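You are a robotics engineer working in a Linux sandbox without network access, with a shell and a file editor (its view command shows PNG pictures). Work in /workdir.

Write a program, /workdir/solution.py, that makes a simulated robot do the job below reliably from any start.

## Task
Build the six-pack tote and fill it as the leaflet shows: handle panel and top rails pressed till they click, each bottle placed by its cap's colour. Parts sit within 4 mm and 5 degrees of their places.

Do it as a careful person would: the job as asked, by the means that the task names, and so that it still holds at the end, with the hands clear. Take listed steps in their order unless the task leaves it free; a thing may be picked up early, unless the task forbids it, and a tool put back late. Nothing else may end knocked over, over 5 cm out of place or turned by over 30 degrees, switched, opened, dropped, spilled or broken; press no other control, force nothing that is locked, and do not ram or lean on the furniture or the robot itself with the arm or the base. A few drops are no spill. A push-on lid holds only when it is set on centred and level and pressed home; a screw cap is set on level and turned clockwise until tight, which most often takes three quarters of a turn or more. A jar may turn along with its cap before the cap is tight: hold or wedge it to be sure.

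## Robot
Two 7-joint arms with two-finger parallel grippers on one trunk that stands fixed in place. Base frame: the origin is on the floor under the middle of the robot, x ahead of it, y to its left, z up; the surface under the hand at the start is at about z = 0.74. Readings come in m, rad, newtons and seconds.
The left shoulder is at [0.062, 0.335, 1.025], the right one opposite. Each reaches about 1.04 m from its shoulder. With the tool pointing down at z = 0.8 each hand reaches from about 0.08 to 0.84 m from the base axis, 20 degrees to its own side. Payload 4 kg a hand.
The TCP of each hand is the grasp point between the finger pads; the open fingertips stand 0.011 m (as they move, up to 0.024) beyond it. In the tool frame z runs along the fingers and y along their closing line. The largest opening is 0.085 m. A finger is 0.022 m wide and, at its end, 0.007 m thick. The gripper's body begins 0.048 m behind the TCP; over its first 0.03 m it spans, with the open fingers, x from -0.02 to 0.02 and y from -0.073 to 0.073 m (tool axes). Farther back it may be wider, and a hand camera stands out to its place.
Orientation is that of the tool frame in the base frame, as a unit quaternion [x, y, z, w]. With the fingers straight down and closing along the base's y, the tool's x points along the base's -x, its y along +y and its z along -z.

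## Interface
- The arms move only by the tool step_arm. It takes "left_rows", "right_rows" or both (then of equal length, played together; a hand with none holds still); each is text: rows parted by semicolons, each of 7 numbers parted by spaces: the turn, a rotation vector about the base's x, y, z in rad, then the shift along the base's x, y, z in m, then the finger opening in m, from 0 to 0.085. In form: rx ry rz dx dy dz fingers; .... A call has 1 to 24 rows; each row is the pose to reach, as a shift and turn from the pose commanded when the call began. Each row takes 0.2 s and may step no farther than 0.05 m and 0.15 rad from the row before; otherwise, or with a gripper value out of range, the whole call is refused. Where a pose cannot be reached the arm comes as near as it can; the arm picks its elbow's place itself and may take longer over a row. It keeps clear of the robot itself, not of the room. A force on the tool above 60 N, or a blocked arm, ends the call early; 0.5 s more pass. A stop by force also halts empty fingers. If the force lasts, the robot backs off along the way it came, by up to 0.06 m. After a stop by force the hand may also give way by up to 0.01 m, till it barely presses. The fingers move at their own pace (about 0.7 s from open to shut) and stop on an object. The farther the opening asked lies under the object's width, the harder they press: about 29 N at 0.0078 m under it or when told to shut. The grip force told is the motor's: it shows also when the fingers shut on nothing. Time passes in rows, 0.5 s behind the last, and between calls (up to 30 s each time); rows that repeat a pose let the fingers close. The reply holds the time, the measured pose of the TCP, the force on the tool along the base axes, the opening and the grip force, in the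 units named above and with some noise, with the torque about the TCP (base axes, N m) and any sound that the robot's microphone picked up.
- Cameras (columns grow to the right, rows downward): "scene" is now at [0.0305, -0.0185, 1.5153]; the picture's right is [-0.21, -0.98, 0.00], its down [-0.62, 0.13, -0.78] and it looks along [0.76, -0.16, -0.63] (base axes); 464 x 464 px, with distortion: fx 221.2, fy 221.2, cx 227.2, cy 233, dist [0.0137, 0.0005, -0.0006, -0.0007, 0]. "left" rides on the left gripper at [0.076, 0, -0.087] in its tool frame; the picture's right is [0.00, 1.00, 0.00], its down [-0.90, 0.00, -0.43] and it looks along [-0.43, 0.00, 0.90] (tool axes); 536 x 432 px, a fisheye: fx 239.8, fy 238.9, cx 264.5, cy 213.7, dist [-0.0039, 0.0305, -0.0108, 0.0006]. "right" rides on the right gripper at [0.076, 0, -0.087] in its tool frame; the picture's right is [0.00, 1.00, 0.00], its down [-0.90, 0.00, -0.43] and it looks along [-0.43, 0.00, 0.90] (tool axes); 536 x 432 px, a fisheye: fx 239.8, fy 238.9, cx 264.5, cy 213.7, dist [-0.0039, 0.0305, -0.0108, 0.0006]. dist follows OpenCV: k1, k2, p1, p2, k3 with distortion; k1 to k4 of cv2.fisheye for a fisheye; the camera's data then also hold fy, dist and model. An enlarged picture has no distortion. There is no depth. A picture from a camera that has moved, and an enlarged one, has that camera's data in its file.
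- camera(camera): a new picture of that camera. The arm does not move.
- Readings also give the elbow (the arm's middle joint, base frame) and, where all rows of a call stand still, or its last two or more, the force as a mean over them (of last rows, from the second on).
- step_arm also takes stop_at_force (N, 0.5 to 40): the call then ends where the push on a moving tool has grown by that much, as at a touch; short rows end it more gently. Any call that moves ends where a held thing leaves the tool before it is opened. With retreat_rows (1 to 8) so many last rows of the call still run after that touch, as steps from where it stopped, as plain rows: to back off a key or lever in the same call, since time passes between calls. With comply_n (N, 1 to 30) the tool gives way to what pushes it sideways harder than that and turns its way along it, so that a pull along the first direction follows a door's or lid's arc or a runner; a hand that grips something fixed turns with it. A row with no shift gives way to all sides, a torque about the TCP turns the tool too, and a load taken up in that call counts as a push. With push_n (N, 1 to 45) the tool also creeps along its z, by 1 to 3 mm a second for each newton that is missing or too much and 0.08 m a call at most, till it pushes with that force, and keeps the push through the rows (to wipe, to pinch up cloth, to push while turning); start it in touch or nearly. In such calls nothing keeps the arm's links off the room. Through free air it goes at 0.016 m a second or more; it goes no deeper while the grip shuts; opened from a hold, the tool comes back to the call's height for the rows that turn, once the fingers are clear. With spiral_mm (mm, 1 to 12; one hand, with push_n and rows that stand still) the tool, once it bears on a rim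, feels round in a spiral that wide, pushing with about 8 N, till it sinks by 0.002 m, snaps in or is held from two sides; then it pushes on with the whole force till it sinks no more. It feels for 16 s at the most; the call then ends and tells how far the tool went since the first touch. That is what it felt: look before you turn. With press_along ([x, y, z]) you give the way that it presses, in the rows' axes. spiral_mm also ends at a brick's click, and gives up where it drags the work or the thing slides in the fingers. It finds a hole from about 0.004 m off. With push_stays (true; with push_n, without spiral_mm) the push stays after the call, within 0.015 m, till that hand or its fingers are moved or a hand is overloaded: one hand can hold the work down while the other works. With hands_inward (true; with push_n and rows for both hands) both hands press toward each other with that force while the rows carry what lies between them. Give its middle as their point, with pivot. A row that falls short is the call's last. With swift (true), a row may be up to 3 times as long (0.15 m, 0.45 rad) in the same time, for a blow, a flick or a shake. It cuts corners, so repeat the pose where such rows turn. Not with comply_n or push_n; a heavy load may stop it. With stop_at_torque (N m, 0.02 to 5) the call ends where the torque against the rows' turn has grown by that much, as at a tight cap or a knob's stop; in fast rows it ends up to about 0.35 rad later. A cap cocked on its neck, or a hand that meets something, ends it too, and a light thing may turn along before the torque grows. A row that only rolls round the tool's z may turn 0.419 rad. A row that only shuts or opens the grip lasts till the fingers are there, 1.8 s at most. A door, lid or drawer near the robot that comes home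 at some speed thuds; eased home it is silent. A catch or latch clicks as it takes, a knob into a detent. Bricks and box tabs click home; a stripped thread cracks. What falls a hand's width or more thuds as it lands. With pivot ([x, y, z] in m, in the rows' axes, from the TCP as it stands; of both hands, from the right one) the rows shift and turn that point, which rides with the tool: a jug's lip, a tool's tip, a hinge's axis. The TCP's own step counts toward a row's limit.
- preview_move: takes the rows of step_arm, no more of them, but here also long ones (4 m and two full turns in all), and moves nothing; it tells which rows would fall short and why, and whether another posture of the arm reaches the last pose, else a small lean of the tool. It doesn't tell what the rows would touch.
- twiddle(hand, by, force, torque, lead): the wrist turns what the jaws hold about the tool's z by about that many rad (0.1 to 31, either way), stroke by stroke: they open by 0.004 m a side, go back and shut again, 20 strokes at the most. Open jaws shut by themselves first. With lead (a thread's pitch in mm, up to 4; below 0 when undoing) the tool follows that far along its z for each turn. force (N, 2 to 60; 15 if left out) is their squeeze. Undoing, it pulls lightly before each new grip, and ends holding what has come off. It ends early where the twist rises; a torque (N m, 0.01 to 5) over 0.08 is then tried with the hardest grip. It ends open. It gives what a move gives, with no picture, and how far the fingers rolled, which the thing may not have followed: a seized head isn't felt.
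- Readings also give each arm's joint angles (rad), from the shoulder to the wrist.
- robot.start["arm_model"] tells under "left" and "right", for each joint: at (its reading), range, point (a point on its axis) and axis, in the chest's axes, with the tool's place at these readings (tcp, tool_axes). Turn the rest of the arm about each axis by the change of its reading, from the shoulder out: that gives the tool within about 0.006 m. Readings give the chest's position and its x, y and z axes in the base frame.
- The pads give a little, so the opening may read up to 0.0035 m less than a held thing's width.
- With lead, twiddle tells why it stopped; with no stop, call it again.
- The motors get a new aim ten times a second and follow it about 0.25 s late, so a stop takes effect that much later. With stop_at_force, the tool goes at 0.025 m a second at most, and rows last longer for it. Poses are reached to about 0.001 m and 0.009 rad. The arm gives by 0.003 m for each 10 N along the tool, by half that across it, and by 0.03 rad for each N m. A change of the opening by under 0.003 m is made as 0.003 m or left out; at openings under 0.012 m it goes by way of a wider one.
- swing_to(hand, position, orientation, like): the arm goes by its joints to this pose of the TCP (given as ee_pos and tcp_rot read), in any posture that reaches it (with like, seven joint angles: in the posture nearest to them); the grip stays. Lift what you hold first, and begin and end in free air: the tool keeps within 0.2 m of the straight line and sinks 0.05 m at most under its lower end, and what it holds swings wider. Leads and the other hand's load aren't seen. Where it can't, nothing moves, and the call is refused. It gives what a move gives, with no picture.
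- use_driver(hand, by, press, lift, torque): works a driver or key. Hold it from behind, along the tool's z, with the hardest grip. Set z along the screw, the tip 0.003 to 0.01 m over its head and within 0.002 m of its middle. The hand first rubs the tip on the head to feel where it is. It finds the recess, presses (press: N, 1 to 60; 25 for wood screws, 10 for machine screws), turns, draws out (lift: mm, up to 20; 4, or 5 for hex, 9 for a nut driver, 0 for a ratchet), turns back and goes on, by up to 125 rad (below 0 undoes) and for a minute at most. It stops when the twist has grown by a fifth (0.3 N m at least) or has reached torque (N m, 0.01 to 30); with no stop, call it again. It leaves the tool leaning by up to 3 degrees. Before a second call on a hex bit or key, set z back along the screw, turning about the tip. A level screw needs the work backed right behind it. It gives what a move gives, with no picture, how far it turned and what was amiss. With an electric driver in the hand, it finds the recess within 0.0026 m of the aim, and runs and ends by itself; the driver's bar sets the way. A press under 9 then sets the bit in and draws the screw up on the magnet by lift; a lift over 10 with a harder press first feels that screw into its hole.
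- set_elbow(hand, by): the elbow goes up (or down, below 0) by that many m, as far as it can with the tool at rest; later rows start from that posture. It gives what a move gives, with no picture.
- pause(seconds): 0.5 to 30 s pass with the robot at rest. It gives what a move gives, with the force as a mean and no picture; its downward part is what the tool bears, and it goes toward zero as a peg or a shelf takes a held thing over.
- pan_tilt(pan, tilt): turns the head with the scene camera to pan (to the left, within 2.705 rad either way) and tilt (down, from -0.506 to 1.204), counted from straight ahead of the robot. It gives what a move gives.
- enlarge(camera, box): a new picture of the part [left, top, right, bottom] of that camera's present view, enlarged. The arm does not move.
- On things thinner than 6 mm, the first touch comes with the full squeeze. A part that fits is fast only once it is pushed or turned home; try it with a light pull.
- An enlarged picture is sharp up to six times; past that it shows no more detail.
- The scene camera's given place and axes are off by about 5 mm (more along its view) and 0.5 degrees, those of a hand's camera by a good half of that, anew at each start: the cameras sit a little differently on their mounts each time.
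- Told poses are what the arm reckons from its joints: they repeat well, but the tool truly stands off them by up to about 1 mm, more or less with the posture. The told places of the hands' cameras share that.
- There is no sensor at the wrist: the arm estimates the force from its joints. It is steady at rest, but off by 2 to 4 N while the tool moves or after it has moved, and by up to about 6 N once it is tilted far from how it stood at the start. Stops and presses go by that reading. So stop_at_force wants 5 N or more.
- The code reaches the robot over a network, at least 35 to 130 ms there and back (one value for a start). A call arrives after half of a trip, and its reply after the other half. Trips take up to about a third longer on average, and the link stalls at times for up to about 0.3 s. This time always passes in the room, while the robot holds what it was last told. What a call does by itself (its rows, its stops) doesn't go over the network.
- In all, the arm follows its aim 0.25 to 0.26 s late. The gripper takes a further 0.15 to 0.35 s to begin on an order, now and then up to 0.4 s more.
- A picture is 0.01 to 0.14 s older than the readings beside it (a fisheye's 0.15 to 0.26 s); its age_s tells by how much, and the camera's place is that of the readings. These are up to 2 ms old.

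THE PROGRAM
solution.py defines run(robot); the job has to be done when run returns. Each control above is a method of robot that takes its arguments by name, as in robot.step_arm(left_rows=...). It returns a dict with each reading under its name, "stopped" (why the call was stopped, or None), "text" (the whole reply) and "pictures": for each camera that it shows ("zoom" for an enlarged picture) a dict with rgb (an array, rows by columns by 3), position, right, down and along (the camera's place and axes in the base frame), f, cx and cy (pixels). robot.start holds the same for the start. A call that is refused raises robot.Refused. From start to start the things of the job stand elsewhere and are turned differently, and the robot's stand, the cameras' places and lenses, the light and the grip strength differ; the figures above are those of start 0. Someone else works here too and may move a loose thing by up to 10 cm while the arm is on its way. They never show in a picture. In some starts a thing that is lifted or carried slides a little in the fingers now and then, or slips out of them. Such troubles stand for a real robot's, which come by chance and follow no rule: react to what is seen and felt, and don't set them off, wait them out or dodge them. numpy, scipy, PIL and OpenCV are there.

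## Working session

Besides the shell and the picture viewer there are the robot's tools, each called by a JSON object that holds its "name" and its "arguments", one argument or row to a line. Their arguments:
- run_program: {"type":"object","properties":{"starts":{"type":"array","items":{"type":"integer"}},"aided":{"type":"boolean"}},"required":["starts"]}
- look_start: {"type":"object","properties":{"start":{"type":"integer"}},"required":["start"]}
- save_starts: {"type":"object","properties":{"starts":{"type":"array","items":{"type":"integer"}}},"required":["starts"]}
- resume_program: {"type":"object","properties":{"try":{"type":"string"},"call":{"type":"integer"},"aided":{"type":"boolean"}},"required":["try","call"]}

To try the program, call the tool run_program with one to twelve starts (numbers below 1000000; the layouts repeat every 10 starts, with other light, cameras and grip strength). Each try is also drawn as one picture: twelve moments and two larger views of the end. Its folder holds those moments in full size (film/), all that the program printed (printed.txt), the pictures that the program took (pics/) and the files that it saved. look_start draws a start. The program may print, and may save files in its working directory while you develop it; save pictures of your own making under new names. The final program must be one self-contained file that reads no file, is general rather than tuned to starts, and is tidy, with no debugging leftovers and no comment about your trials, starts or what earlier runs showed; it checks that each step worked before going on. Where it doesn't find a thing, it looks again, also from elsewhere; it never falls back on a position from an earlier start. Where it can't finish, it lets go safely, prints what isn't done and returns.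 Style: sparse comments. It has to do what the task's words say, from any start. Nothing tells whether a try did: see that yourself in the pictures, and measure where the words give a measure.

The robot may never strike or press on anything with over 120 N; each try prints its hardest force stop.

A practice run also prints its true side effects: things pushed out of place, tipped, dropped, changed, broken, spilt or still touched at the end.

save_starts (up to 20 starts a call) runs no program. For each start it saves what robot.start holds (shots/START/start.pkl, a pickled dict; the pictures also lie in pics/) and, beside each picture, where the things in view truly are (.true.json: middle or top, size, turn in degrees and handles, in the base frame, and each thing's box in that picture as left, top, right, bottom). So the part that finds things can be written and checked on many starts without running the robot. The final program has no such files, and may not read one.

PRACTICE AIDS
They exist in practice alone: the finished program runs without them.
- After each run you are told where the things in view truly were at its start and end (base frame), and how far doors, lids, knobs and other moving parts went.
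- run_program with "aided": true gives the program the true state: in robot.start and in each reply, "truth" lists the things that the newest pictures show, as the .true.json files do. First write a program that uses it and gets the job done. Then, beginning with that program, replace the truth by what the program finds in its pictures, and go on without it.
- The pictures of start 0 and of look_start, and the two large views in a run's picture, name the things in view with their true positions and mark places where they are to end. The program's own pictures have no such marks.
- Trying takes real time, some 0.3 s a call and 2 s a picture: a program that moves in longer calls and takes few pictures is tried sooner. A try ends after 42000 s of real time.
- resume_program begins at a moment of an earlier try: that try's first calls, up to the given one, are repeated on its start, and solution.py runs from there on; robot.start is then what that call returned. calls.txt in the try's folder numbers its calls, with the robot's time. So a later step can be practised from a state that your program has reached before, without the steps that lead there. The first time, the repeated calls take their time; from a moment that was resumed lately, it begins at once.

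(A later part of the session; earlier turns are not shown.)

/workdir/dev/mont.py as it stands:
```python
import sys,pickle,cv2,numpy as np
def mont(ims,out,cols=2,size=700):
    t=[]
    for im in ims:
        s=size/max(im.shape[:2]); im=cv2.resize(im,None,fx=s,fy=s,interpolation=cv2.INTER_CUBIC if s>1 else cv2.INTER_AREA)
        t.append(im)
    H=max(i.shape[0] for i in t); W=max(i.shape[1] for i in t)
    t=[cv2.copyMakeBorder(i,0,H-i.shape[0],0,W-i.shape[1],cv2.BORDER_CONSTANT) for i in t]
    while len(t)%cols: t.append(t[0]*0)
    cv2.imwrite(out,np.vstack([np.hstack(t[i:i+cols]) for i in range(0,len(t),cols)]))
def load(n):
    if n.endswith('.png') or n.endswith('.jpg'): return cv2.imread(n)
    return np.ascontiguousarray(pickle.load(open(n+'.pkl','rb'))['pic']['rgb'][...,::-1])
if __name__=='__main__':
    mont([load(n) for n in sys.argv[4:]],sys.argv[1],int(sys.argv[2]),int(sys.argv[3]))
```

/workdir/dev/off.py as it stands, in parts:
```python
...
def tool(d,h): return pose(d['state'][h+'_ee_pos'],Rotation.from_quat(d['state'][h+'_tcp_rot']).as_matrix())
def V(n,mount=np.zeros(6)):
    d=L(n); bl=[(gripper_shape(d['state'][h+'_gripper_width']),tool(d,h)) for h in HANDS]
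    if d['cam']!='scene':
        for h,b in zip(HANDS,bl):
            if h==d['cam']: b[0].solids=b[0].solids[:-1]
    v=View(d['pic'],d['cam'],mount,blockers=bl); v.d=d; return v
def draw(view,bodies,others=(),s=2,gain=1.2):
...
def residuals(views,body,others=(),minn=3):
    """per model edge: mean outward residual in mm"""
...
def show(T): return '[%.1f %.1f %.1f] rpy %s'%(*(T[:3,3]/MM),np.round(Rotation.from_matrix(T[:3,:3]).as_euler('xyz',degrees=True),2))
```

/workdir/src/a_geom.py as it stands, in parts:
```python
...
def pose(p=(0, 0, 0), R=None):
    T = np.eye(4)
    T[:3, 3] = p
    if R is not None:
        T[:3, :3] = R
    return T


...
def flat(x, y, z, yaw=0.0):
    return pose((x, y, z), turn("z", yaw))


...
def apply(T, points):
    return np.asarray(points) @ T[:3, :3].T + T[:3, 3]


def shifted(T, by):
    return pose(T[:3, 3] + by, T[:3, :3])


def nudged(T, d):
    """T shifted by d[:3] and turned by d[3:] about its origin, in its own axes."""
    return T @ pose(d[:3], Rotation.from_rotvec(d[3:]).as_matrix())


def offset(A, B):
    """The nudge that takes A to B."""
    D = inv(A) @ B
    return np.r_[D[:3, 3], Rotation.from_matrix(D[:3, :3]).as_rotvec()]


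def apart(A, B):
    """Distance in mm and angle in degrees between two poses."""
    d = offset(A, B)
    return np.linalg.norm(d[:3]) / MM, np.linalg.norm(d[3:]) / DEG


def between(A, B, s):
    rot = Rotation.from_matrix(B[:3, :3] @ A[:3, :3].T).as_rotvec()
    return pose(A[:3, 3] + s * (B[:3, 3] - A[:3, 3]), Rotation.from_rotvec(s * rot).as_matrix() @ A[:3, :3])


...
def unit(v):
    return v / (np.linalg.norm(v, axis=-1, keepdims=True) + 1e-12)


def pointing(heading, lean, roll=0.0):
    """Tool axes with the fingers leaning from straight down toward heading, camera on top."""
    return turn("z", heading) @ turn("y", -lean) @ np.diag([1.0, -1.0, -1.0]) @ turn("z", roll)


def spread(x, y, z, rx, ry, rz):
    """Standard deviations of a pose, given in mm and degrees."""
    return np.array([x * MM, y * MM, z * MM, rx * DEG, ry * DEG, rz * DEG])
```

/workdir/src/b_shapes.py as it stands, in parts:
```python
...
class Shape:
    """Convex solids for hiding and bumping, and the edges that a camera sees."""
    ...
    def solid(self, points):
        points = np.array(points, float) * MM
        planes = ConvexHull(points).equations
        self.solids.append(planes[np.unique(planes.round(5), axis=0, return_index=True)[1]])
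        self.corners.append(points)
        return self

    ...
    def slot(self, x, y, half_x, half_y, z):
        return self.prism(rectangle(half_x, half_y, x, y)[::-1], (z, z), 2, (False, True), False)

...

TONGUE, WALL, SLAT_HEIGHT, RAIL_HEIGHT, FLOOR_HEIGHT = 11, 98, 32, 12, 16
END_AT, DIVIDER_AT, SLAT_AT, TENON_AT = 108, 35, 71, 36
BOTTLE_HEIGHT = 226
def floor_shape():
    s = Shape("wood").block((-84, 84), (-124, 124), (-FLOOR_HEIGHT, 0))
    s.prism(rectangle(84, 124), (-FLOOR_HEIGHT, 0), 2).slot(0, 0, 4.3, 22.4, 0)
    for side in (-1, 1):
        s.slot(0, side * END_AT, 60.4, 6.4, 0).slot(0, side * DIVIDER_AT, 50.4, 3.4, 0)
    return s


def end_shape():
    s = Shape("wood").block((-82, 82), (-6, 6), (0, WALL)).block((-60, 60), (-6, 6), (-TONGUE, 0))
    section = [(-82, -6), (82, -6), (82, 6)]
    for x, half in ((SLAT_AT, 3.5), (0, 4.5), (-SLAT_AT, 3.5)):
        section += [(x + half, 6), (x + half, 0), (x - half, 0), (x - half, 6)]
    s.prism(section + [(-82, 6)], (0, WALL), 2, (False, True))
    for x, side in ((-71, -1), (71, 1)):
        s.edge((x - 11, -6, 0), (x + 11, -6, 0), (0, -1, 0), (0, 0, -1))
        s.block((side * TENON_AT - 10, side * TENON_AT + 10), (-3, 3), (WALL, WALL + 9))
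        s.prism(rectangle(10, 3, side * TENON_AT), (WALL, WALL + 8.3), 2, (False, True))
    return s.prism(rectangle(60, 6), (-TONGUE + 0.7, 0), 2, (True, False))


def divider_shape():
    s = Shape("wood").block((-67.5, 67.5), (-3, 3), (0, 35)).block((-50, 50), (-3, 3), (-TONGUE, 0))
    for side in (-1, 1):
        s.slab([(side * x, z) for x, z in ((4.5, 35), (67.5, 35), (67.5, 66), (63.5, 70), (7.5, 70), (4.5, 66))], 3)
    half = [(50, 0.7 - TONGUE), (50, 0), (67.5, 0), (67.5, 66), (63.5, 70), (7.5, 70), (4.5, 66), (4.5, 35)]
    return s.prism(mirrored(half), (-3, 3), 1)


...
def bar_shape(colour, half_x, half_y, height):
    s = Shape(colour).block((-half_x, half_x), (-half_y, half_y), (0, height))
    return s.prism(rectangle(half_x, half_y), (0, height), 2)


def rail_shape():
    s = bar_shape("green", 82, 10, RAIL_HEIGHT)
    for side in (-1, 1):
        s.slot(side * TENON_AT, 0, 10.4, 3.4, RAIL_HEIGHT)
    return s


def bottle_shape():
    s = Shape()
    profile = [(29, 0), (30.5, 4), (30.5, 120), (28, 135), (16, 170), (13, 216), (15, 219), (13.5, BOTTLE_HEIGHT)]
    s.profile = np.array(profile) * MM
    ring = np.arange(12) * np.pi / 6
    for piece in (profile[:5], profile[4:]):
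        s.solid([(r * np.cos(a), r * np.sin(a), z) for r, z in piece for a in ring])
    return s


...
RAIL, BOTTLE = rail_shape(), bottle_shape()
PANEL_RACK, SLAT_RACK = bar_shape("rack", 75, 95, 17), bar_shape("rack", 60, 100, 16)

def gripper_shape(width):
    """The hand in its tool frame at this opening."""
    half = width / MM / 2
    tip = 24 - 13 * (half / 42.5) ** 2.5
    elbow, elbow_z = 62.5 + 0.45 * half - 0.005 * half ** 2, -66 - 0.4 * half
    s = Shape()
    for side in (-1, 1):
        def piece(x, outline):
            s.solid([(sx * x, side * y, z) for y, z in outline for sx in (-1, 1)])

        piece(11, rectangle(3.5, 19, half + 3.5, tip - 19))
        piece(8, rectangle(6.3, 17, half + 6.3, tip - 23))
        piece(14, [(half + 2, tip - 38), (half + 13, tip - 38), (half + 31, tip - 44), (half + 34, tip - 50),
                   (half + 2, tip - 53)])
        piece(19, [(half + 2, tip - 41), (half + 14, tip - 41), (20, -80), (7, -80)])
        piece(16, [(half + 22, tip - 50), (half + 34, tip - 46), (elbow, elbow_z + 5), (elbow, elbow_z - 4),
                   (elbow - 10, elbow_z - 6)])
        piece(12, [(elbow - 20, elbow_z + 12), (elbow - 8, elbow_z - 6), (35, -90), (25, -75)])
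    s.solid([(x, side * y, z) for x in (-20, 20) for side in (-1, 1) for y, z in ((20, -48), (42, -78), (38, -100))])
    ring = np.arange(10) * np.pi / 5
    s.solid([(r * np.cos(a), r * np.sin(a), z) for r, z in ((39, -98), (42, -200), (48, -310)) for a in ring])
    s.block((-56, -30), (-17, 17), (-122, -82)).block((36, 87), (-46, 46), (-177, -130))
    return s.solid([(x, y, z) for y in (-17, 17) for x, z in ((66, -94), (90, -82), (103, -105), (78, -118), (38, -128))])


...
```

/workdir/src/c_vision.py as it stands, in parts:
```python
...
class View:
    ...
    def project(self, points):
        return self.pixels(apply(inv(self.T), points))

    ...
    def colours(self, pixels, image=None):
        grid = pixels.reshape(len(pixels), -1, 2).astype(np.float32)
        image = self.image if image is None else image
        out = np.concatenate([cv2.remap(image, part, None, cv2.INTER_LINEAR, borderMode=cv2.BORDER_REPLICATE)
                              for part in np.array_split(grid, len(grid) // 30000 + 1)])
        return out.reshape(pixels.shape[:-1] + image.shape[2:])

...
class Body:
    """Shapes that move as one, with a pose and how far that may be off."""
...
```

```bash
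cd /workdir/dev; python3 - <<'EOF'
exec(open('off.py').read())
from scipy.optimize import least_squares
def calib(vs,F0):
    obs=[]
    for v in vs:
        b=Body(FLOOR,F0,spread(6,6,8,1,1,1)); fit([v],[b],reach=(12,4,1.5,1)); obs.append((v,inv(v.T)@b.T,b.error)); print('  ',show(b.T),round(b.support,2),b.seen)
    def res(x):
        F=nudged(F0,np.r_[x[6:9],0,0,x[9]])
        return np.concatenate([offset(F,nudged(v.told,x[:6])@X)/np.hypot(e,spread(.6,.6,.6,.1,.1,.1)) for v,X,e in obs]+[x[:6]/spread(3,3,6,.3,.3,.3),[x[8]/.001]])
    r=least_squares(res,np.zeros(10),x_scale=1e-3); print(r.x[:6]/spread(1,1,1,1,1,1),r.x[6:]*1000,np.sqrt(np.mean(r.fun**2))); return r.x[:6]
F0=flat(.719,-.164,.756,4.5)
D='../runs/004_start1/'; E='../runs/005_start1/'
mr=calib([V(D+n) for n in ['floor_z','floor_s','slats_z','rail_z']]+[V(D+'at_side')],F0)
ml=calib([V(D+n) for n in ['pre_full','at_full','held_full']]+[V('../runs/003_start1/'+n) for n in ['rack_full','front_full']],F0)
pickle.dump((ml,mr),open('m1.pkl','wb'))
ims=[]
print('RAIL')
v=V(D+'floor_z',mr); r=Body(RAIL,F0@flat(.142,-.009,-.016,72),spread(10,10,.3,.1,.1,3)); fit([v],[r],reach=(10,4,1.5,1)); print(show(r.T),r.support)
v2=V(D+'floor_s',mr); fit([v,v2],[r],view_doubt=spread(.5,.5,.5,.05,.05,.05)); residuals([v,v2],r,minn=1); ims.append(draw(v,[r]))
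print('HANDLE')
vs=[V(E+'handle%d'%i,mr) for i in range(5)]; p=tool(vs[0].d,'left')[:3,3]
b=Body(HANDLE,flat(*(p+[.03,0,-.194]),0),spread(3,1,3,1,1,1)); fit(vs,[b],reach=(6,3,1.5,1)); print(show(b.T),p,b.support); residuals(vs,b); ims.append(draw(vs[0],[b]))
print('DIV')
vs=[V(E+'div%d'%i,mr) for i in range(3)]; p=tool(vs[0].d,'left')[:3,3]
b=Body(DIVIDER,flat(*(p+[.045,0,-.067]),0),spread(3,1,3,1,1,1)); fit(vs,[b],reach=(6,3,1.5,1)); print(show(b.T),p,b.support); residuals(vs,b); ims.append(draw(vs[0],[b]))
print('END')
vs=[V(E+'end%d'%i,ml) for i in range(4)]; p=tool(vs[0].d,'right')[:3,3]
b=Body(END,flat(*(p+[.068,0,-.089]),0),spread(3,1,3,1,1,1)); fit(vs,[b],reach=(6,3,1.5,1)); print(show(b.T),p,b.support); residuals(vs,b); ims.append(draw(vs[0],[b]))
mont(ims,'/tmp/a.png',2,640)
EOF
```

```text
   [718.6 -164.0 747.3] rpy [ 0.02 -0.22  4.41] 1.0 285
   [721.9 -165.1 748.3] rpy [ 0.1  -0.11  4.35] 1.0 414
   [719.9 -163.4 746.9] rpy [ 0.26 -0.03  4.45] 0.96 164
   [720.0 -165.5 747.3] rpy [ 0.11 -0.05  4.39] 1.0 119
   [717.3 -160.1 753.6] rpy [-0.12 -0.1   4.48] 1.0 62
[ 0.121  0.871 -8.31  -0.083  0.037 -0.199] [-1.344 -0.918 -0.42   1.296] 0.5265418943455028
   [720.2 -165.5 751.6] rpy [-0.19 -0.28  5.01] 1.0 290
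   [720.0 -164.7 751.1] rpy [ 0.1  -0.17  5.05] 1.0 186
   [721.1 -164.9 751.9] rpy [-0.08 -0.07  4.8 ] 1.0 133
   [719.6 -164.6 750.5] rpy [-0.01 -0.02  5.  ] 1.0 134
   [721.1 -164.4 752.4] rpy [-0.03 -0.41  5.01] 0.98 160
[-0.02  -1.166 -4.308 -0.209 -0.049  0.031] [-0.112 -0.943 -0.61   8.505] 0.3767358130410898
RAIL
[860.7 -161.9 739.9] rpy [-0.01  0.   77.36] 0.6098887
[-82. -10.  12.] [ 82. -10.  12.] -0.88(40)
[ 82. -10.  12.] [82. 10. 12.] +0.09(7) -0.03(6)
[82. 10.  0.] [-82.  10.   0.] -0.21(38) -0.46(39)
[82. 10. 12.] [-82.  10.  12.] -0.06(40) +0.23(40)
[82. 10.  0.] [82. 10. 12.] -0.24(2) -0.41(4)
[-82.  10.  12.] [-82. -10.  12.] +0.23(7) +0.22(5)
[-82.  10.   0.] [-82.  10.  12.] -0.24(1) -0.02(4)
[-46.4   3.4  12. ] [-25.6   3.4  12. ] -0.91(9) -0.25(9)
[-25.6   3.4  12. ] [-25.6  -3.4  12. ] -0.27(3) -0.07(2)
[-25.6  -3.4  12. ] [-46.4  -3.4  12. ] +0.85(9) -0.37(8)
[-46.4  -3.4  12. ] [-46.4   3.4  12. ] -0.15(3) -0.25(2)
[25.6  3.4 12. ] [46.4  3.4 12. ] -0.94(9) -0.21(8)
[46.4  3.4 12. ] [46.4 -3.4 12. ] -0.37(3) -0.21(2)
[46.4 -3.4 12. ] [25.6 -3.4 12. ] +0.88(9) -0.32(8)
[25.6 -3.4 12. ] [25.6  3.4 12. ] -0.10(3) -0.16(2)
HANDLE
[535.9 49.1 935.0] rpy [-0.57 -0.5  -0.5 ] [0.5   0.05  1.131] 0.9257184
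[ 22.   -4.  -10.3] [22. -4.  0.] +0.17(4) -0.03(5) -0.01(5)
[22. -4.  0.] [28.5 -4.   0. ] +0.12(3) -0.05(3) +0.16(3)
[31.5 -4.   4. ] [31.5 -4.  35.5] -0.01(13) -0.21(15) -0.10(16) -0.37(8)
[31.5 -4.  35.5] [38.5 -4.  35.5] +0.04(3) -0.37(3) -0.25(3) -0.38(3)
[38.5 -4.  35.5] [38.5 -4.   4. ] +0.70(13) -0.28(16) -0.42(16) -0.09(8)
[38.5  4.  35.5] [38.5  4.   4. ] -0.29(13) -1.31(16) -0.17(15) -1.12(9)
[38.5 -4.   4. ] [41.5 -4.   0. ] +0.19(3) +0.14(3)
[41.5 -4.   0. ] [107.5  -4.    0. ] +0.39(18) +0.09(10) +0.16(22)
[107.5  -4.    0. ] [107.5  -4.   95. ] +0.22(15) -0.02(11) -0.29(15)
[107.5  -4.   95. ] [90. -4. 95.] -0.38(7) +0.01(9)
[90. -4. 95.] [ 62.  -4. 159.] +0.36(29) +0.09(35) +0.07(34)
[ 62.  -4. 159.] [ 58.  -4. 195.] +0.33(15) -0.16(18)
[ 58.  -4. 195.] [ 48.  -4. 205.] +0.09(6) -0.06(7)
[ 48.  -4. 205.] [-48.  -4. 205.] -0.25(29) +0.11(30)
[-48.  -4. 205.] [-58.  -4. 195.] +0.68(3)
[-58.  -4. 195.] [-62.  -4. 159.] +0.03(15) +0.81(9)
[-62.  -4. 159.] [-90.  -4.  95.] +0.13(28)
[-90.  -4.  95.] [-107.5   -4.    95. ] +0.54(7)
[-107.5   -4.    95. ] [-107.5   -4.     0. ] -0.22(14)
[-107.5   -4.     0. ] [-41.5  -4.    0. ] +0.08(25) -0.03(16)
[-41.5  -4.    0. ] [-38.5  -4.    4. ] -0.11(3)
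[-38.5  -4.    4. ] [-38.5  -4.   35.5] +0.61(13) -0.01(16)
[-38.5   4.    4. ] [-38.5   4.   35.5] -0.35(13) -0.35(15)
[-38.5  -4.   35.5] [-31.5  -4.   35.5] -0.53(3) -0.38(3)
[-31.5  -4.   35.5] [-31.5  -4.    4. ] +0.24(13) +0.16(16)
[-28.5  -4.    0. ] [-22.  -4.   0.] +0.20(3) +0.03(3)
[-22.  -4.   0.] [-22.   -4.  -10.3] +0.22(4) +0.25(5)
[-22.   -4.  -10.3] [ 22.   -4.  -10.3] -0.19(18) +0.70(22) +0.82(6)
[-30.  -4. 158.] [ 30.  -4. 158.] -0.36(24) -0.07(30)
[-30.  -4. 184.] [ 30.  -4. 184.] +0.28(16) -0.03(20)
[-30.   4. 184.] [ 30.   4. 184.] +0.49(16) +0.20(18)
DIV
[547.6 -0.7 981.9] rpy [-0.36 -0.43 -0.44] [0.502 0.    1.05 ] 0.82331204
[ 50.   -3.  -10.3] [50. -3.  0.] -0.21(5) +0.45(5)
[50. -3.  0.] [67.5 -3.   0. ] +0.66(9) -0.05(9)
[67.5 -3.   0. ] [67.5 -3.  66. ] -0.42(33) +0.41(27) +0.14(33)
[67.5 -3.  66. ] [63.5 -3.  70. ] -0.55(3) +0.01(3)
[63.5 -3.  70. ] [ 7.5 -3.  70. ] -1.11(28) -0.02(28)
[ 7.5 -3.  70. ] [ 4.5 -3.  66. ] -0.43(3) +0.21(3)
[ 4.5 -3.  66. ] [ 4.5 -3.  35. ] +0.39(16) -0.02(10) +0.11(16)
[ 4.5 -3.  35. ] [-4.5 -3.  35. ] -0.53(5) -0.56(5)
[-4.5 -3.  35. ] [-4.5 -3.  66. ] +0.04(16) +0.19(16)
[-4.5 -3.  66. ] [-7.5 -3.  70. ] -0.14(3) +0.07(3)
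[-7.5 -3.  70. ] [-63.5  -3.   70. ] -1.02(11) +0.14(9)
[-63.5  -3.   70. ] [-67.5  -3.   66. ] -0.39(3)
[-67.5  -3.   66. ] [-67.5  -3.    0. ] +0.03(33)
[-67.5  -3.    0. ] [-50.  -3.   0.] -0.11(9)
[-50.  -3.   0.] [-50.   -3.  -10.3] +0.63(5)
[-50.   -3.  -10.3] [ 50.   -3.  -10.3] +0.07(40) -0.54(22)
END
[547.5 -97.7 1008.0] rpy [-0.52 -0.17  0.42] [ 0.48  -0.099  1.099] 0.9520147
[82.  6. 98.] [74.5  6.  98. ] +0.05(4) -0.18(4)
[82.  6.  0.] [82.  6. 98.] +0.14(40) -0.07(25) -0.10(22)
[74.5  6.  98. ] [74.5  0.  98. ] -0.28(3)
[74.5  6.   0. ] [74.5  6.  98. ] -0.25(40) -0.02(25) -0.16(22)
[67.5  6.  98. ] [ 4.5  6.  98. ] +0.07(32) -0.18(32)
[67.5  6.   0. ] [67.5  6.  98. ] +0.22(40) +0.01(25) -0.04(22)
[4.5 6.  0. ] [ 4.5  6.  98. ] -0.02(40) -0.00(25)
[-4.5  6.  98. ] [-67.5   6.   98. ] +0.03(26)
[-4.5  6.   0. ] [-4.5  6.  98. ] +0.26(40) -0.21(25)
[-67.5   6.    0. ] [-67.5   6.   98. ] +0.03(30)
[-74.5   6.    0. ] [-74.5   6.   98. ] -0.16(33)
[-82.   6.   0.] [-82.   6.  98.] -0.00(36)
[-26.  -3.  98.] [-26.   -3.  106.3] +0.44(4)
[-26.    3.  106.3] [-46.    3.  106.3] +0.09(10)
[-26.   3.  98.] [-26.    3.  106.3] +0.13(4)
[-46.   3.  98.] [-46.    3.  106.3] -0.21(4)
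[26. -3. 98.] [ 26.   -3.  106.3] +0.46(4) +0.50(4)
[ 46.    3.  106.3] [ 26.    3.  106.3] +0.20(10) +0.13(10)
[46.  3. 98.] [ 46.    3.  106.3] -0.32(4) -0.55(4)
[26.  3. 98.] [ 26.    3.  106.3] +1.02(4) +0.51(4)
[ 60.    6.  -10.3] [-60.    6.  -10.3] -0.82(10) -0.71(10)
```

```bash
cd /workdir/dev; python3 - <<'EOF'
exec(open('off.py').read())
ml,mr=pickle.load(open('m1.pkl','rb'))
def ortho(view,T,ur,vr,s=3,grid=10,gain=1.3):
    U,Vv=np.meshgrid(np.arange(ur[0]*s,ur[1]*s)/s,np.arange(vr[1]*s,vr[0]*s,-1)/s)
    P=apply(T,np.stack([U,Vv,0*U],-1)*MM)
    im=np.clip(view.colours(view.project(P))[...,::-1]*gain,0,255).astype(np.uint8).copy(); ov=im.copy()
    for a in range(int(np.ceil(ur[0]/grid))*grid,ur[1],grid):
        x=int((a-ur[0])*s); cv2.line(ov,(x,0),(x,im.shape[0]),(255,255,255),1)
        if a%(2*grid)==0: [cv2.putText(i,str(a),(x+1,12),0,.4,(0,255,255),1) for i in (im,ov)]
    for a in range(int(np.ceil(vr[0]/grid))*grid,vr[1],grid):
        y=int((vr[1]-a)*s); cv2.line(ov,(0,y),(im.shape[1],y),(255,255,255),1)
        if a%(2*grid)==0: [cv2.putText(i,str(a),(1,y-2),0,.4,(0,255,255),1) for i in (im,ov)]
    return cv2.addWeighted(im,.8,ov,.2,0)
a=ortho(V('../runs/003_start1/rack_full',ml),flat(.69,.112,.758,12),(-110,110),(-110,110),s=2.5)
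b=ortho(V('../runs/004_start1/slats_z',mr),flat(.6515,-.434,.756,20),(-110,110),(-110,110),s=2.5)
v=V('../runs/003_start1/side_z',mr); c=np.array([.895,.358,.74]); d=c-v.T[:3,3]; d[2]=0; d=unit(d); R=np.array([np.cross(d,UP),UP,-d]).T
c=ortho(v,pose(c,R),(-60,60),(-5,235),s=2.29)
H=550
cv2.imwrite('/tmp/a.png',np.hstack([cv2.copyMakeBorder(i,0,H-i.shape[0],0,0,0) for i in (a,b,c)]))
EOF
```

```text
(no output)
```

View /tmp/a.png

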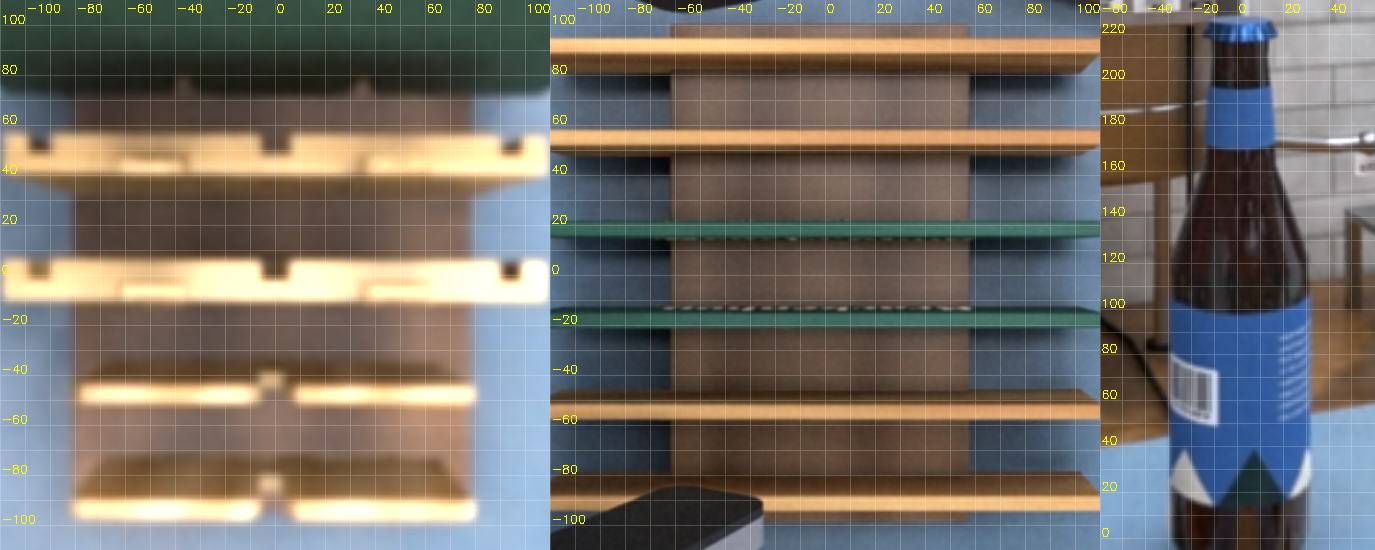

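```bash
cd /workdir/src; python3 - <<'EOF'
s=open('b_shapes.py').read()
s=s.replace("= 11, 98, 32, 12, 16","= 11.5, 98, 32, 12, 16")
s=s.replace("slot(0, 0, 4.3, 22.4, 0)","slot(0, 0, 4.5, 22.7, 0)").replace("60.4, 6.4, 0","60.8, 6.5, 0").replace("50.4, 3.4, 0","50.7, 3.5, 0")
s=s.replace("(-TONGUE + 0.7, 0)","(1.5 - TONGUE, 0)").replace("(50, 0.7 - TONGUE)","(50, 1.2 - TONGUE)").replace("10.4, 3.4, RAIL","10.6, 3.6, RAIL")
s=s.replace("[(29, 0), (30.5, 4), (30.5, 120), (28, 135), (16, 170), (13, 216), (15, 219), (13.5, BOTTLE_HEIGHT)]","[(29.5, 0), (30.5, 3), (30.5, 108), (28.7, 122), (22, 143), (15.7, 165), (13.2, 192), (12.6, 216),\n               (15.7, 216.5), (13.3, BOTTLE_HEIGHT)]")
s=s.replace("(profile[:5], profile[4:])","(profile[:4], profile[3:6], profile[5:8], profile[8:])")
s=s.replace('bar_shape("rack", 75, 95, 17), bar_shape("rack", 60, 100, 16)','bar_shape("rack", 80, 95, 18), bar_shape("rack", 60, 100, 16)')
s=s.replace("tip = 24 - 13 * (half / 42.5) ** 2.5","tip = np.sqrt(57.5 ** 2 - (half - 5.5) ** 2) - 33")
s=s.replace("62.5 + 0.45 * half - 0.005 * half ** 2","61.5 + 0.63 * half - 0.0075 * half ** 2")
open('b_shapes.py','w').write(s)
EOF
cat > d_arm.py <<'EOF'
# ---------------------------------------------------------------- arms

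WIDE = 0.085
LONGEST, SHORTEST = 0.715, 0.33


def rod(a, b, radius):
    """A body from a to b that stands in for a link of an arm."""
    along = unit(b - a)
    side = unit(np.cross(along, [0.3, 0.5, 0.81]))
    ring = [radius * (np.cos(t) * side + np.sin(t) * np.cross(along, side)) for t in np.arange(6) * np.pi / 3]
    ends = (a - 0.7 * radius * along, b + 0.7 * radius * along)
    return Shape().solid([(end + r) / MM for end in ends for r in ring]), np.eye(4)


class Arm:
    def __init__(self, robot, name):
        self.robot, self.name = robot, name
        self.side = 1 if name == "left" else -1
        model, chest = robot.start["arm_model"][name], np.array(robot.start["chest position"])
        self.at, self.limits = np.array(model["at"]), np.array(model["range"])
        self.points, self.axes = np.array(model["point"]) + chest, unit(np.array(model["axis"]))
        self.tool = pose(np.array(model["tcp"]) + chest, np.array(model["tool_axes"]).T)
        self.shoulder = self.points[1]
        self.hand_length = np.linalg.norm(self.points[5] - self.tool[:3, 3])
        self.opening, self.heard = WIDE, []
        self.read(robot.start)
        self.aim = self.T

    def read(self, reply):
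        def get(key):
            return np.array(reply[f"{self.name}_{key}"], float)

        self.T = pose(get("ee_pos"), Rotation.from_quat(get("tcp_rot")).as_matrix())
        self.q, self.force, self.elbow = get("joint angles"), get("ft_force"), get("elbow")
        self.width, self.squeeze = float(get("gripper_width")), float(get("grasp_force"))
        self.heard += [line for line in reply["text"].lower().splitlines() if "sound" in line or "heard" in line]
        return reply

    def forward(self, q):
        M, points, axes = np.eye(4), [], []
        for point, axis, angle in zip(self.points, self.axes, q - self.at):
            points.append(apply(M, point))
            axes.append(M[:3, :3] @ axis)
            R = cv2.Rodrigues(axis * angle)[0]
            M = M @ pose(point - R @ point, R)
        return M @ self.tool, np.array(points), np.array(axes)

    def wrist(self, T):
        return T[:3, 3] - self.hand_length * T[:3, 2]

    def slack(self, T):
        """How far inside its reach the arm stays at this tool pose."""
        distance = np.linalg.norm(self.wrist(T) - self.shoulder)
        return min(LONGEST - distance, distance - SHORTEST)

    def posture(self, T):
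        """Joint angles for a tool pose with the elbow up and the wrist not wound."""
        out = self.wrist(T) - self.shoulder
        q = np.array([-self.side * np.arctan2(out[1], out[0]), 0.5, 0, 1.4, 0, 0.9, 0])
        for _ in range(80):
            now, points, axes = self.forward(q)
            miss = np.r_[T[:3, 3] - now[:3, 3], 0.3 * Rotation.from_matrix(T[:3, :3] @ now[:3, :3].T).as_rotvec(), -0.3 * q[2]]
            J = np.vstack([np.cross(axes, now[:3, 3] - points).T, 0.3 * axes.T, 0.3 * np.eye(7)[2]])
            step = J.T @ np.linalg.solve(J @ J.T + 1e-3 * np.eye(7), miss)
            q = np.clip(q + step / max(1, np.abs(step).max() / 0.3), self.limits[:, 0] + 0.05, self.limits[:, 1] - 0.05)
        return q

    def bodies(self):
        return [(gripper_shape(self.width), self.T), rod(self.shoulder, self.elbow, 0.055),
                rod(self.elbow, self.wrist(self.T), 0.055)]

    def send(self, poses, **options):
        """One call through these poses; tells why it stopped, if it did."""
        rows = [[*Rotation.from_matrix(T[:3, :3] @ self.aim[:3, :3].T).as_rotvec(), *(T[:3, 3] - self.aim[:3, 3]),
                 self.opening] for T in poses]
        text = "; ".join(" ".join(f"{x:.5f}" for x in row) for row in rows)
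        reply = self.read(self.robot.step_arm(**{self.name + "_rows": text}, **options))
        stopped = reply["stopped"] or ("out of reach" if "out of reach" in reply["text"] else None)
        self.aim = self.T if stopped or "push_n" in options else poses[-1]
        return stopped

    def move(self, *targets, speed=0.04, **options):
        """Goes straight from target to target, easing in and out; speed is in m a row."""
        poses, last = [], self.aim
        for target in targets:
            distance, angle = apart(last, target)
            count = int(max(distance * MM / speed, angle * DEG / (3 * speed)) + 0.999)
            steps = np.ones(max(count, 1)) if count < 3 else np.r_[0.5, np.ones(count - 1), 0.5]
            poses += [between(last, target, s) for s in np.cumsum(steps) / steps.sum()]
            last = target
        for part in np.array_split(np.array(poses), (len(poses) + 21) // 22):
            stopped = self.send(part, **options)
            if stopped:
                return stopped

    def settle(self, target, tolerance=0.3, tries=4):
        """Trims the aim till the measured pose is the target."""
        for _ in range(tries):
            distance, angle = apart(self.T, target)
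            if distance < tolerance and angle < 0.6 * tolerance:
                break
            self.move(nudged(self.aim, offset(self.T, target)))

    def grip(self, opening):
        self.opening = opening
        self.send([self.aim] * 2)
        return self.width

    def swing(self, T):
        quat = Rotation.from_matrix(T[:3, :3]).as_quat()
        self.read(self.robot.swing_to(hand=self.name, position=T[:3, 3].tolist(), orientation=quat.tolist(),
                                      like=self.posture(T).tolist()))
        self.aim = self.T


EOF
cd /workdir/dev; cat > ex4.py <<'EOF'
def run(robot):
    L, R = Arm(robot, 'left'), Arm(robot, 'right')
    def rep(a, T, tag=''):
        d = offset(T, a.T); d = np.r_[T[:3,:3]@d[:3]/MM, T[:3,:3]@d[3:]/DEG]
        print(tag, np.round(d, 2).tolist(), a.force.tolist(), np.round(a.q, 2).tolist(), np.round(a.elbow, 2).tolist())
    for a in (L, R):
        a.move(pose((.42, a.side*.3, 1.15), a.T[:3, :3]))
        T = pose((.4, a.side*.6, 1.15), pointing(a.side*35, 20)); a.swing(T); print(a.posture(T).round(2)); rep(a, T)
    robot.pan_tilt(pan=-.18, tilt=.85); robot.camera(camera='scene')
    for T in (pose((.70, -.155, .90), pointing(90, 20)), pose((.555, -.05, .87), pointing(0, 45))):
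        R.move(shifted(T, .12*UP)); R.move(shifted(T, .01*UP)); rep(R, shifted(T, .01*UP), 'arrive')
        for i in range(2): R.send([R.aim]*3); rep(R, shifted(T, .01*UP), 'wait')
        R.move(shifted(T, .005*UP)); rep(R, shifted(T, .005*UP), 'down5')
        G = shifted(T, .003*UP)
        for i in range(4): R.move(nudged(R.aim, offset(R.T, G))); rep(R, G, 'trim')
        for i in range(5): G = shifted(G, -.001*UP); R.move(shifted(R.aim, -.001*UP)); rep(R, G, 'down1')
        for i in range(4): G = shifted(G, [.0003, 0, 0]); R.move(shifted(R.aim, [.0003, 0, 0])); rep(R, G, 'x+')
        for i in range(4): G = shifted(G, [0, -.0003, 0]); R.move(shifted(R.aim, [0, -.0003, 0])); rep(R, G, 'y-')
        G = shifted(G, -.03*UP); print(R.move(shifted(R.aim, -.03*UP), speed=.004, stop_at_force=5)); rep(R, G, 'guard')
        R.move(shifted(T, .12*UP))
    F = flat(.747, -.148, .756, -5)
    G = F @ pose((0, -.119, 0), pointing(0, 25)); G = shifted(G, UP*.019)
    R.opening = .014; R.move(shifted(G, .1*UP)); R.move(shifted(G, .02*UP)); R.settle(shifted(G, .02*UP)); robot.camera(camera='right')
    print(R.move(shifted(R.aim, -.02*UP), speed=.005, stop_at_force=6)); rep(R, G); print(R.grip(0)); rep(R, G); robot.camera(camera='right')
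    R.move(shifted(R.aim, .001*UP)); G = flat(.70, -.148, .757, 0) @ inv(F) @ G; R.move(G, speed=.01); rep(R, G); robot.camera(camera='right')
    G = shifted(G, [-.025, 0, 0]); R.move(G, speed=.01)
    R.grip(.014); R.move(shifted(G, .1*UP)); robot.camera(camera='right')
    print(robot.pause(seconds=.5)['text'])
EOF
cat ../src/[a-d]_*.py ex4.py > ../solution.py
```

```text
(no output)
```

{"name": "run_program", "arguments": {
  "starts": [7]
}}

```text
start 7: the program ran to its end; ended at 94 s after 72 calls; force stops 0; side effects: none; picture: runs/006_start7/film.png
truly, at the start (base frame, m): tote floor middle [0.747, -0.148, 0.748], turned -95.0 degrees; end panel middle [0.674, 0.111, 0.806], turned -75.0 degrees; cross divider middle [0.693, 0.037, 0.787], turned 15.0 degrees; end panel middle [0.664, 0.148, 0.806], turned -75.0 degrees; cross divider middle [0.683, 0.074, 0.787], turned 15.0 degrees; plain slat middle [0.794, -0.349, 0.762], turned -21.0 degrees; plain slat middle [0.782, -0.381, 0.762], turned -21.0 degrees; name slat middle [0.77, -0.413, 0.762], turned -21.0 degrees; name slat middle [0.758, -0.445, 0.762], turned -21.0 degrees; plain slat middle [0.746, -0.477, 0.762], turned -21.0 degrees; plain slat middle [0.733, -0.508, 0.762], turned -21.0 degrees; yellow-capped bottle middle [0.614, 0.316, 0.853], turned 98.0 degrees; red-capped bottle middle [0.7, 0.289, 0.853], turned -102.0 degrees; blue-capped bottle middle [0.909, 0.249, 0.853], turned -120.0 degrees; yellow-capped bottle middle [0.708, -0.612, 0.853], turned -80.0 degrees; red-capped bottle middle [0.938, -0.55, 0.853], turned -44.0 degrees
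truly, at the end (base frame, m): tote floor middle [0.711, -0.15, 0.748], turned -93.0 degrees; end panel middle [0.674, 0.111, 0.806], turned -75.0 degrees; cross divider middle [0.693, 0.037, 0.787], turned 15.0 degrees; end panel middle [0.664, 0.148, 0.806], turned -75.0 degrees; cross divider middle [0.683, 0.074, 0.787], turned 15.0 degrees; plain slat middle [0.794, -0.349, 0.762], turned -21.0 degrees; plain slat middle [0.782, -0.381, 0.762], turned -21.0 degrees; name slat middle [0.77, -0.413, 0.762], turned -21.0 degrees; name slat middle [0.758, -0.445, 0.762], turned -21.0 degrees; plain slat middle [0.746, -0.477, 0.762], turned -21.0 degrees; plain slat middle [0.733, -0.508, 0.762], turned -21.0 degrees; yellow-capped bottle middle [0.614, 0.316, 0.853], turned 98.0 degrees; red-capped bottle middle [0.7, 0.289, 0.853], turned -102.0 degrees; blue-capped bottle middle [0.909, 0.249, 0.853], turned -120.0 degrees; yellow-capped bottle middle [0.708, -0.612, 0.853], turned -80.0 degrees; red-capped bottle middle [0.938, -0.55, 0.853], turned -44.0 degrees
.0, 1.0] [1.35, 0.76, 0.84, 2.05, -0.3, -0.05, -0.53] [0.13, -0.05, 1.33]
down1 [-0.6, 0.3, -0.4, -0.3, 0.44, 0.12] [-1.2, 0.9, 1.9] [1.35, 0.76, 0.83, 2.05, -0.3, -0.06, -0.53] [0.13, -0.04, 1.33]
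x+ [-0.9, 0.0, -0.9, -0.3, 0.48, 0.12] [0.1, 0.0, 1.4] [1.35, 0.76, 0.83, 2.05, -0.3, -0.06, -0.53] [0.13, -0.04, 1.32]
x+ [0.0, -0.3, -0.8, -0.3, 0.48, 0.12] [0.5, 1.3, 1.0] [1.35, 0.76, 0.83, 2.05, -0.3, -0.06, -0.53] [0.13, -0.04, 1.32]
x+ [-0.4, -0.2, -0.7, -0.3, 0.48, 0.12] [0.3, 1.5, 0.9] [1.35, 0.76, 0.83, 2.05, -0.3, -0.06, -0.53] [0.13, -0.04, 1.32]
x+ [-0.7, -0.2, -0.7, -0.3, 0.48, 0.12] [0.5, 1.3, 1.2] [1.35, 0.76, 0.83, 2.05, -0.3, -0.06, -0.53] [0.13, -0.04, 1.32]
y- [-0.7, 0.1, -0.7, -0.3, 0.48, 0.12] [0.6, 1.4, 0.9] [1.35, 0.76, 0.83, 2.05, -0.3, -0.06, -0.53] [0.13, -0.04, 1.32]
y- [-0.7, 0.4, -0.7, -0.3, 0.48, 0.12] [0.4, 1.5, 1.0] [1.35, 0.76, 0.83, 2.05, -0.3, -0.06, -0.53] [0.13, -0.04, 1.32]
y- [-0.7, 0.7, -0.7, -0.3, 0.48, 0.12] [0.5, 1.3, 1.0] [1.35, 0.76, 0.83, 2.05, -0.3, -0.06, -0.53] [0.13, -0.04, 1.32]
y- [-0.1, -0.2, -0.8, -0.3, 0.48, 0.12] [0.2, 1.1, 0.7] [1.34, 0.76, 0.83, 2.05, -0.3, -0.06, -0.53] [0.13, -0.04, 1.33]
None
guard [-0.4, -0.5, -0.4, -0.3, 0.48, 0.12] [-0.6, -1.2, 2.0] [1.3, 0.82, 0.76, 2.06, -0.31, -0.13, -0.55] [0.15, -0.03, 1.31]
None
 [-0.53, 0.05, -0.1, -0.06, -0.09, -0.06] [-1.3, -1.4, 0.2] [0.31, 0.93, 0.32, 1.47, -0.4, 0.36, 0.08] [0.38, -0.23, 1.28]
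0.0095
 [0.17, 0.55, 0.0, -0.06, -0.09, -0.06] [-1.7, 1.4, 0.1] [0.31, 0.93, 0.31, 1.47, -0.4, 0.36, 0.08] [0.38, -0.23, 1.28]
 [0.2, -0.6, 0.4, 0.3, -0.29, -1.34] [2.7, -2.0, 1.0] [0.26, 0.86, 0.22, 1.62, -0.39, 0.25, 0.18] [0.37, -0.26, 1.3]
t: 93.9
left_ee_pos: [0.4003, 0.6, 1.1503]
left_tcp_rot: [0.939, 0.295, 0.166, -0.055]
left_ft_force: [-0.7, -1.9, -0.2]
left_mean force: [-0.63, -2.06, -0.25]
left_ft_torque: [0.27, -0.22, -0.04]
left_gripper_width: 0.0851
left_grasp_force: 0.1
left_joint angles: [-0.522, 0.028, 0.176, 1.557, -0.033, 1.206, 0.094]
left_elbow: [0.069, 0.341, 1.4452]
right_ee_pos: [0.6748, -0.2672, 0.8753]
right_tcp_rot: [0.976, -0.001, 0.218, 0.0]
right_ft_force: [-1.3, -0.1, 0.5]
right_mean force: [-1.22, -0.11, 0.31]
right_ft_torque: [0.07, 0.07, 0.02]
right_gripper_width: 0.0143
right_grasp_force: 0.1
right_joint angles: [0.346, 0.651, 0.34, 1.662, -0.368, 0.438, 0.183]
right_elbow: [0.3029, -0.249, 1.3581]
chest position: [0.0, 0.0001, 1.0249]
chest axes: [[1.0, 0.0, 0.0], [0.0, 1.0, 0.0], [0.0, 0.0, 1.0]]
head pan, tilt: [-0.18, 0.852]
```

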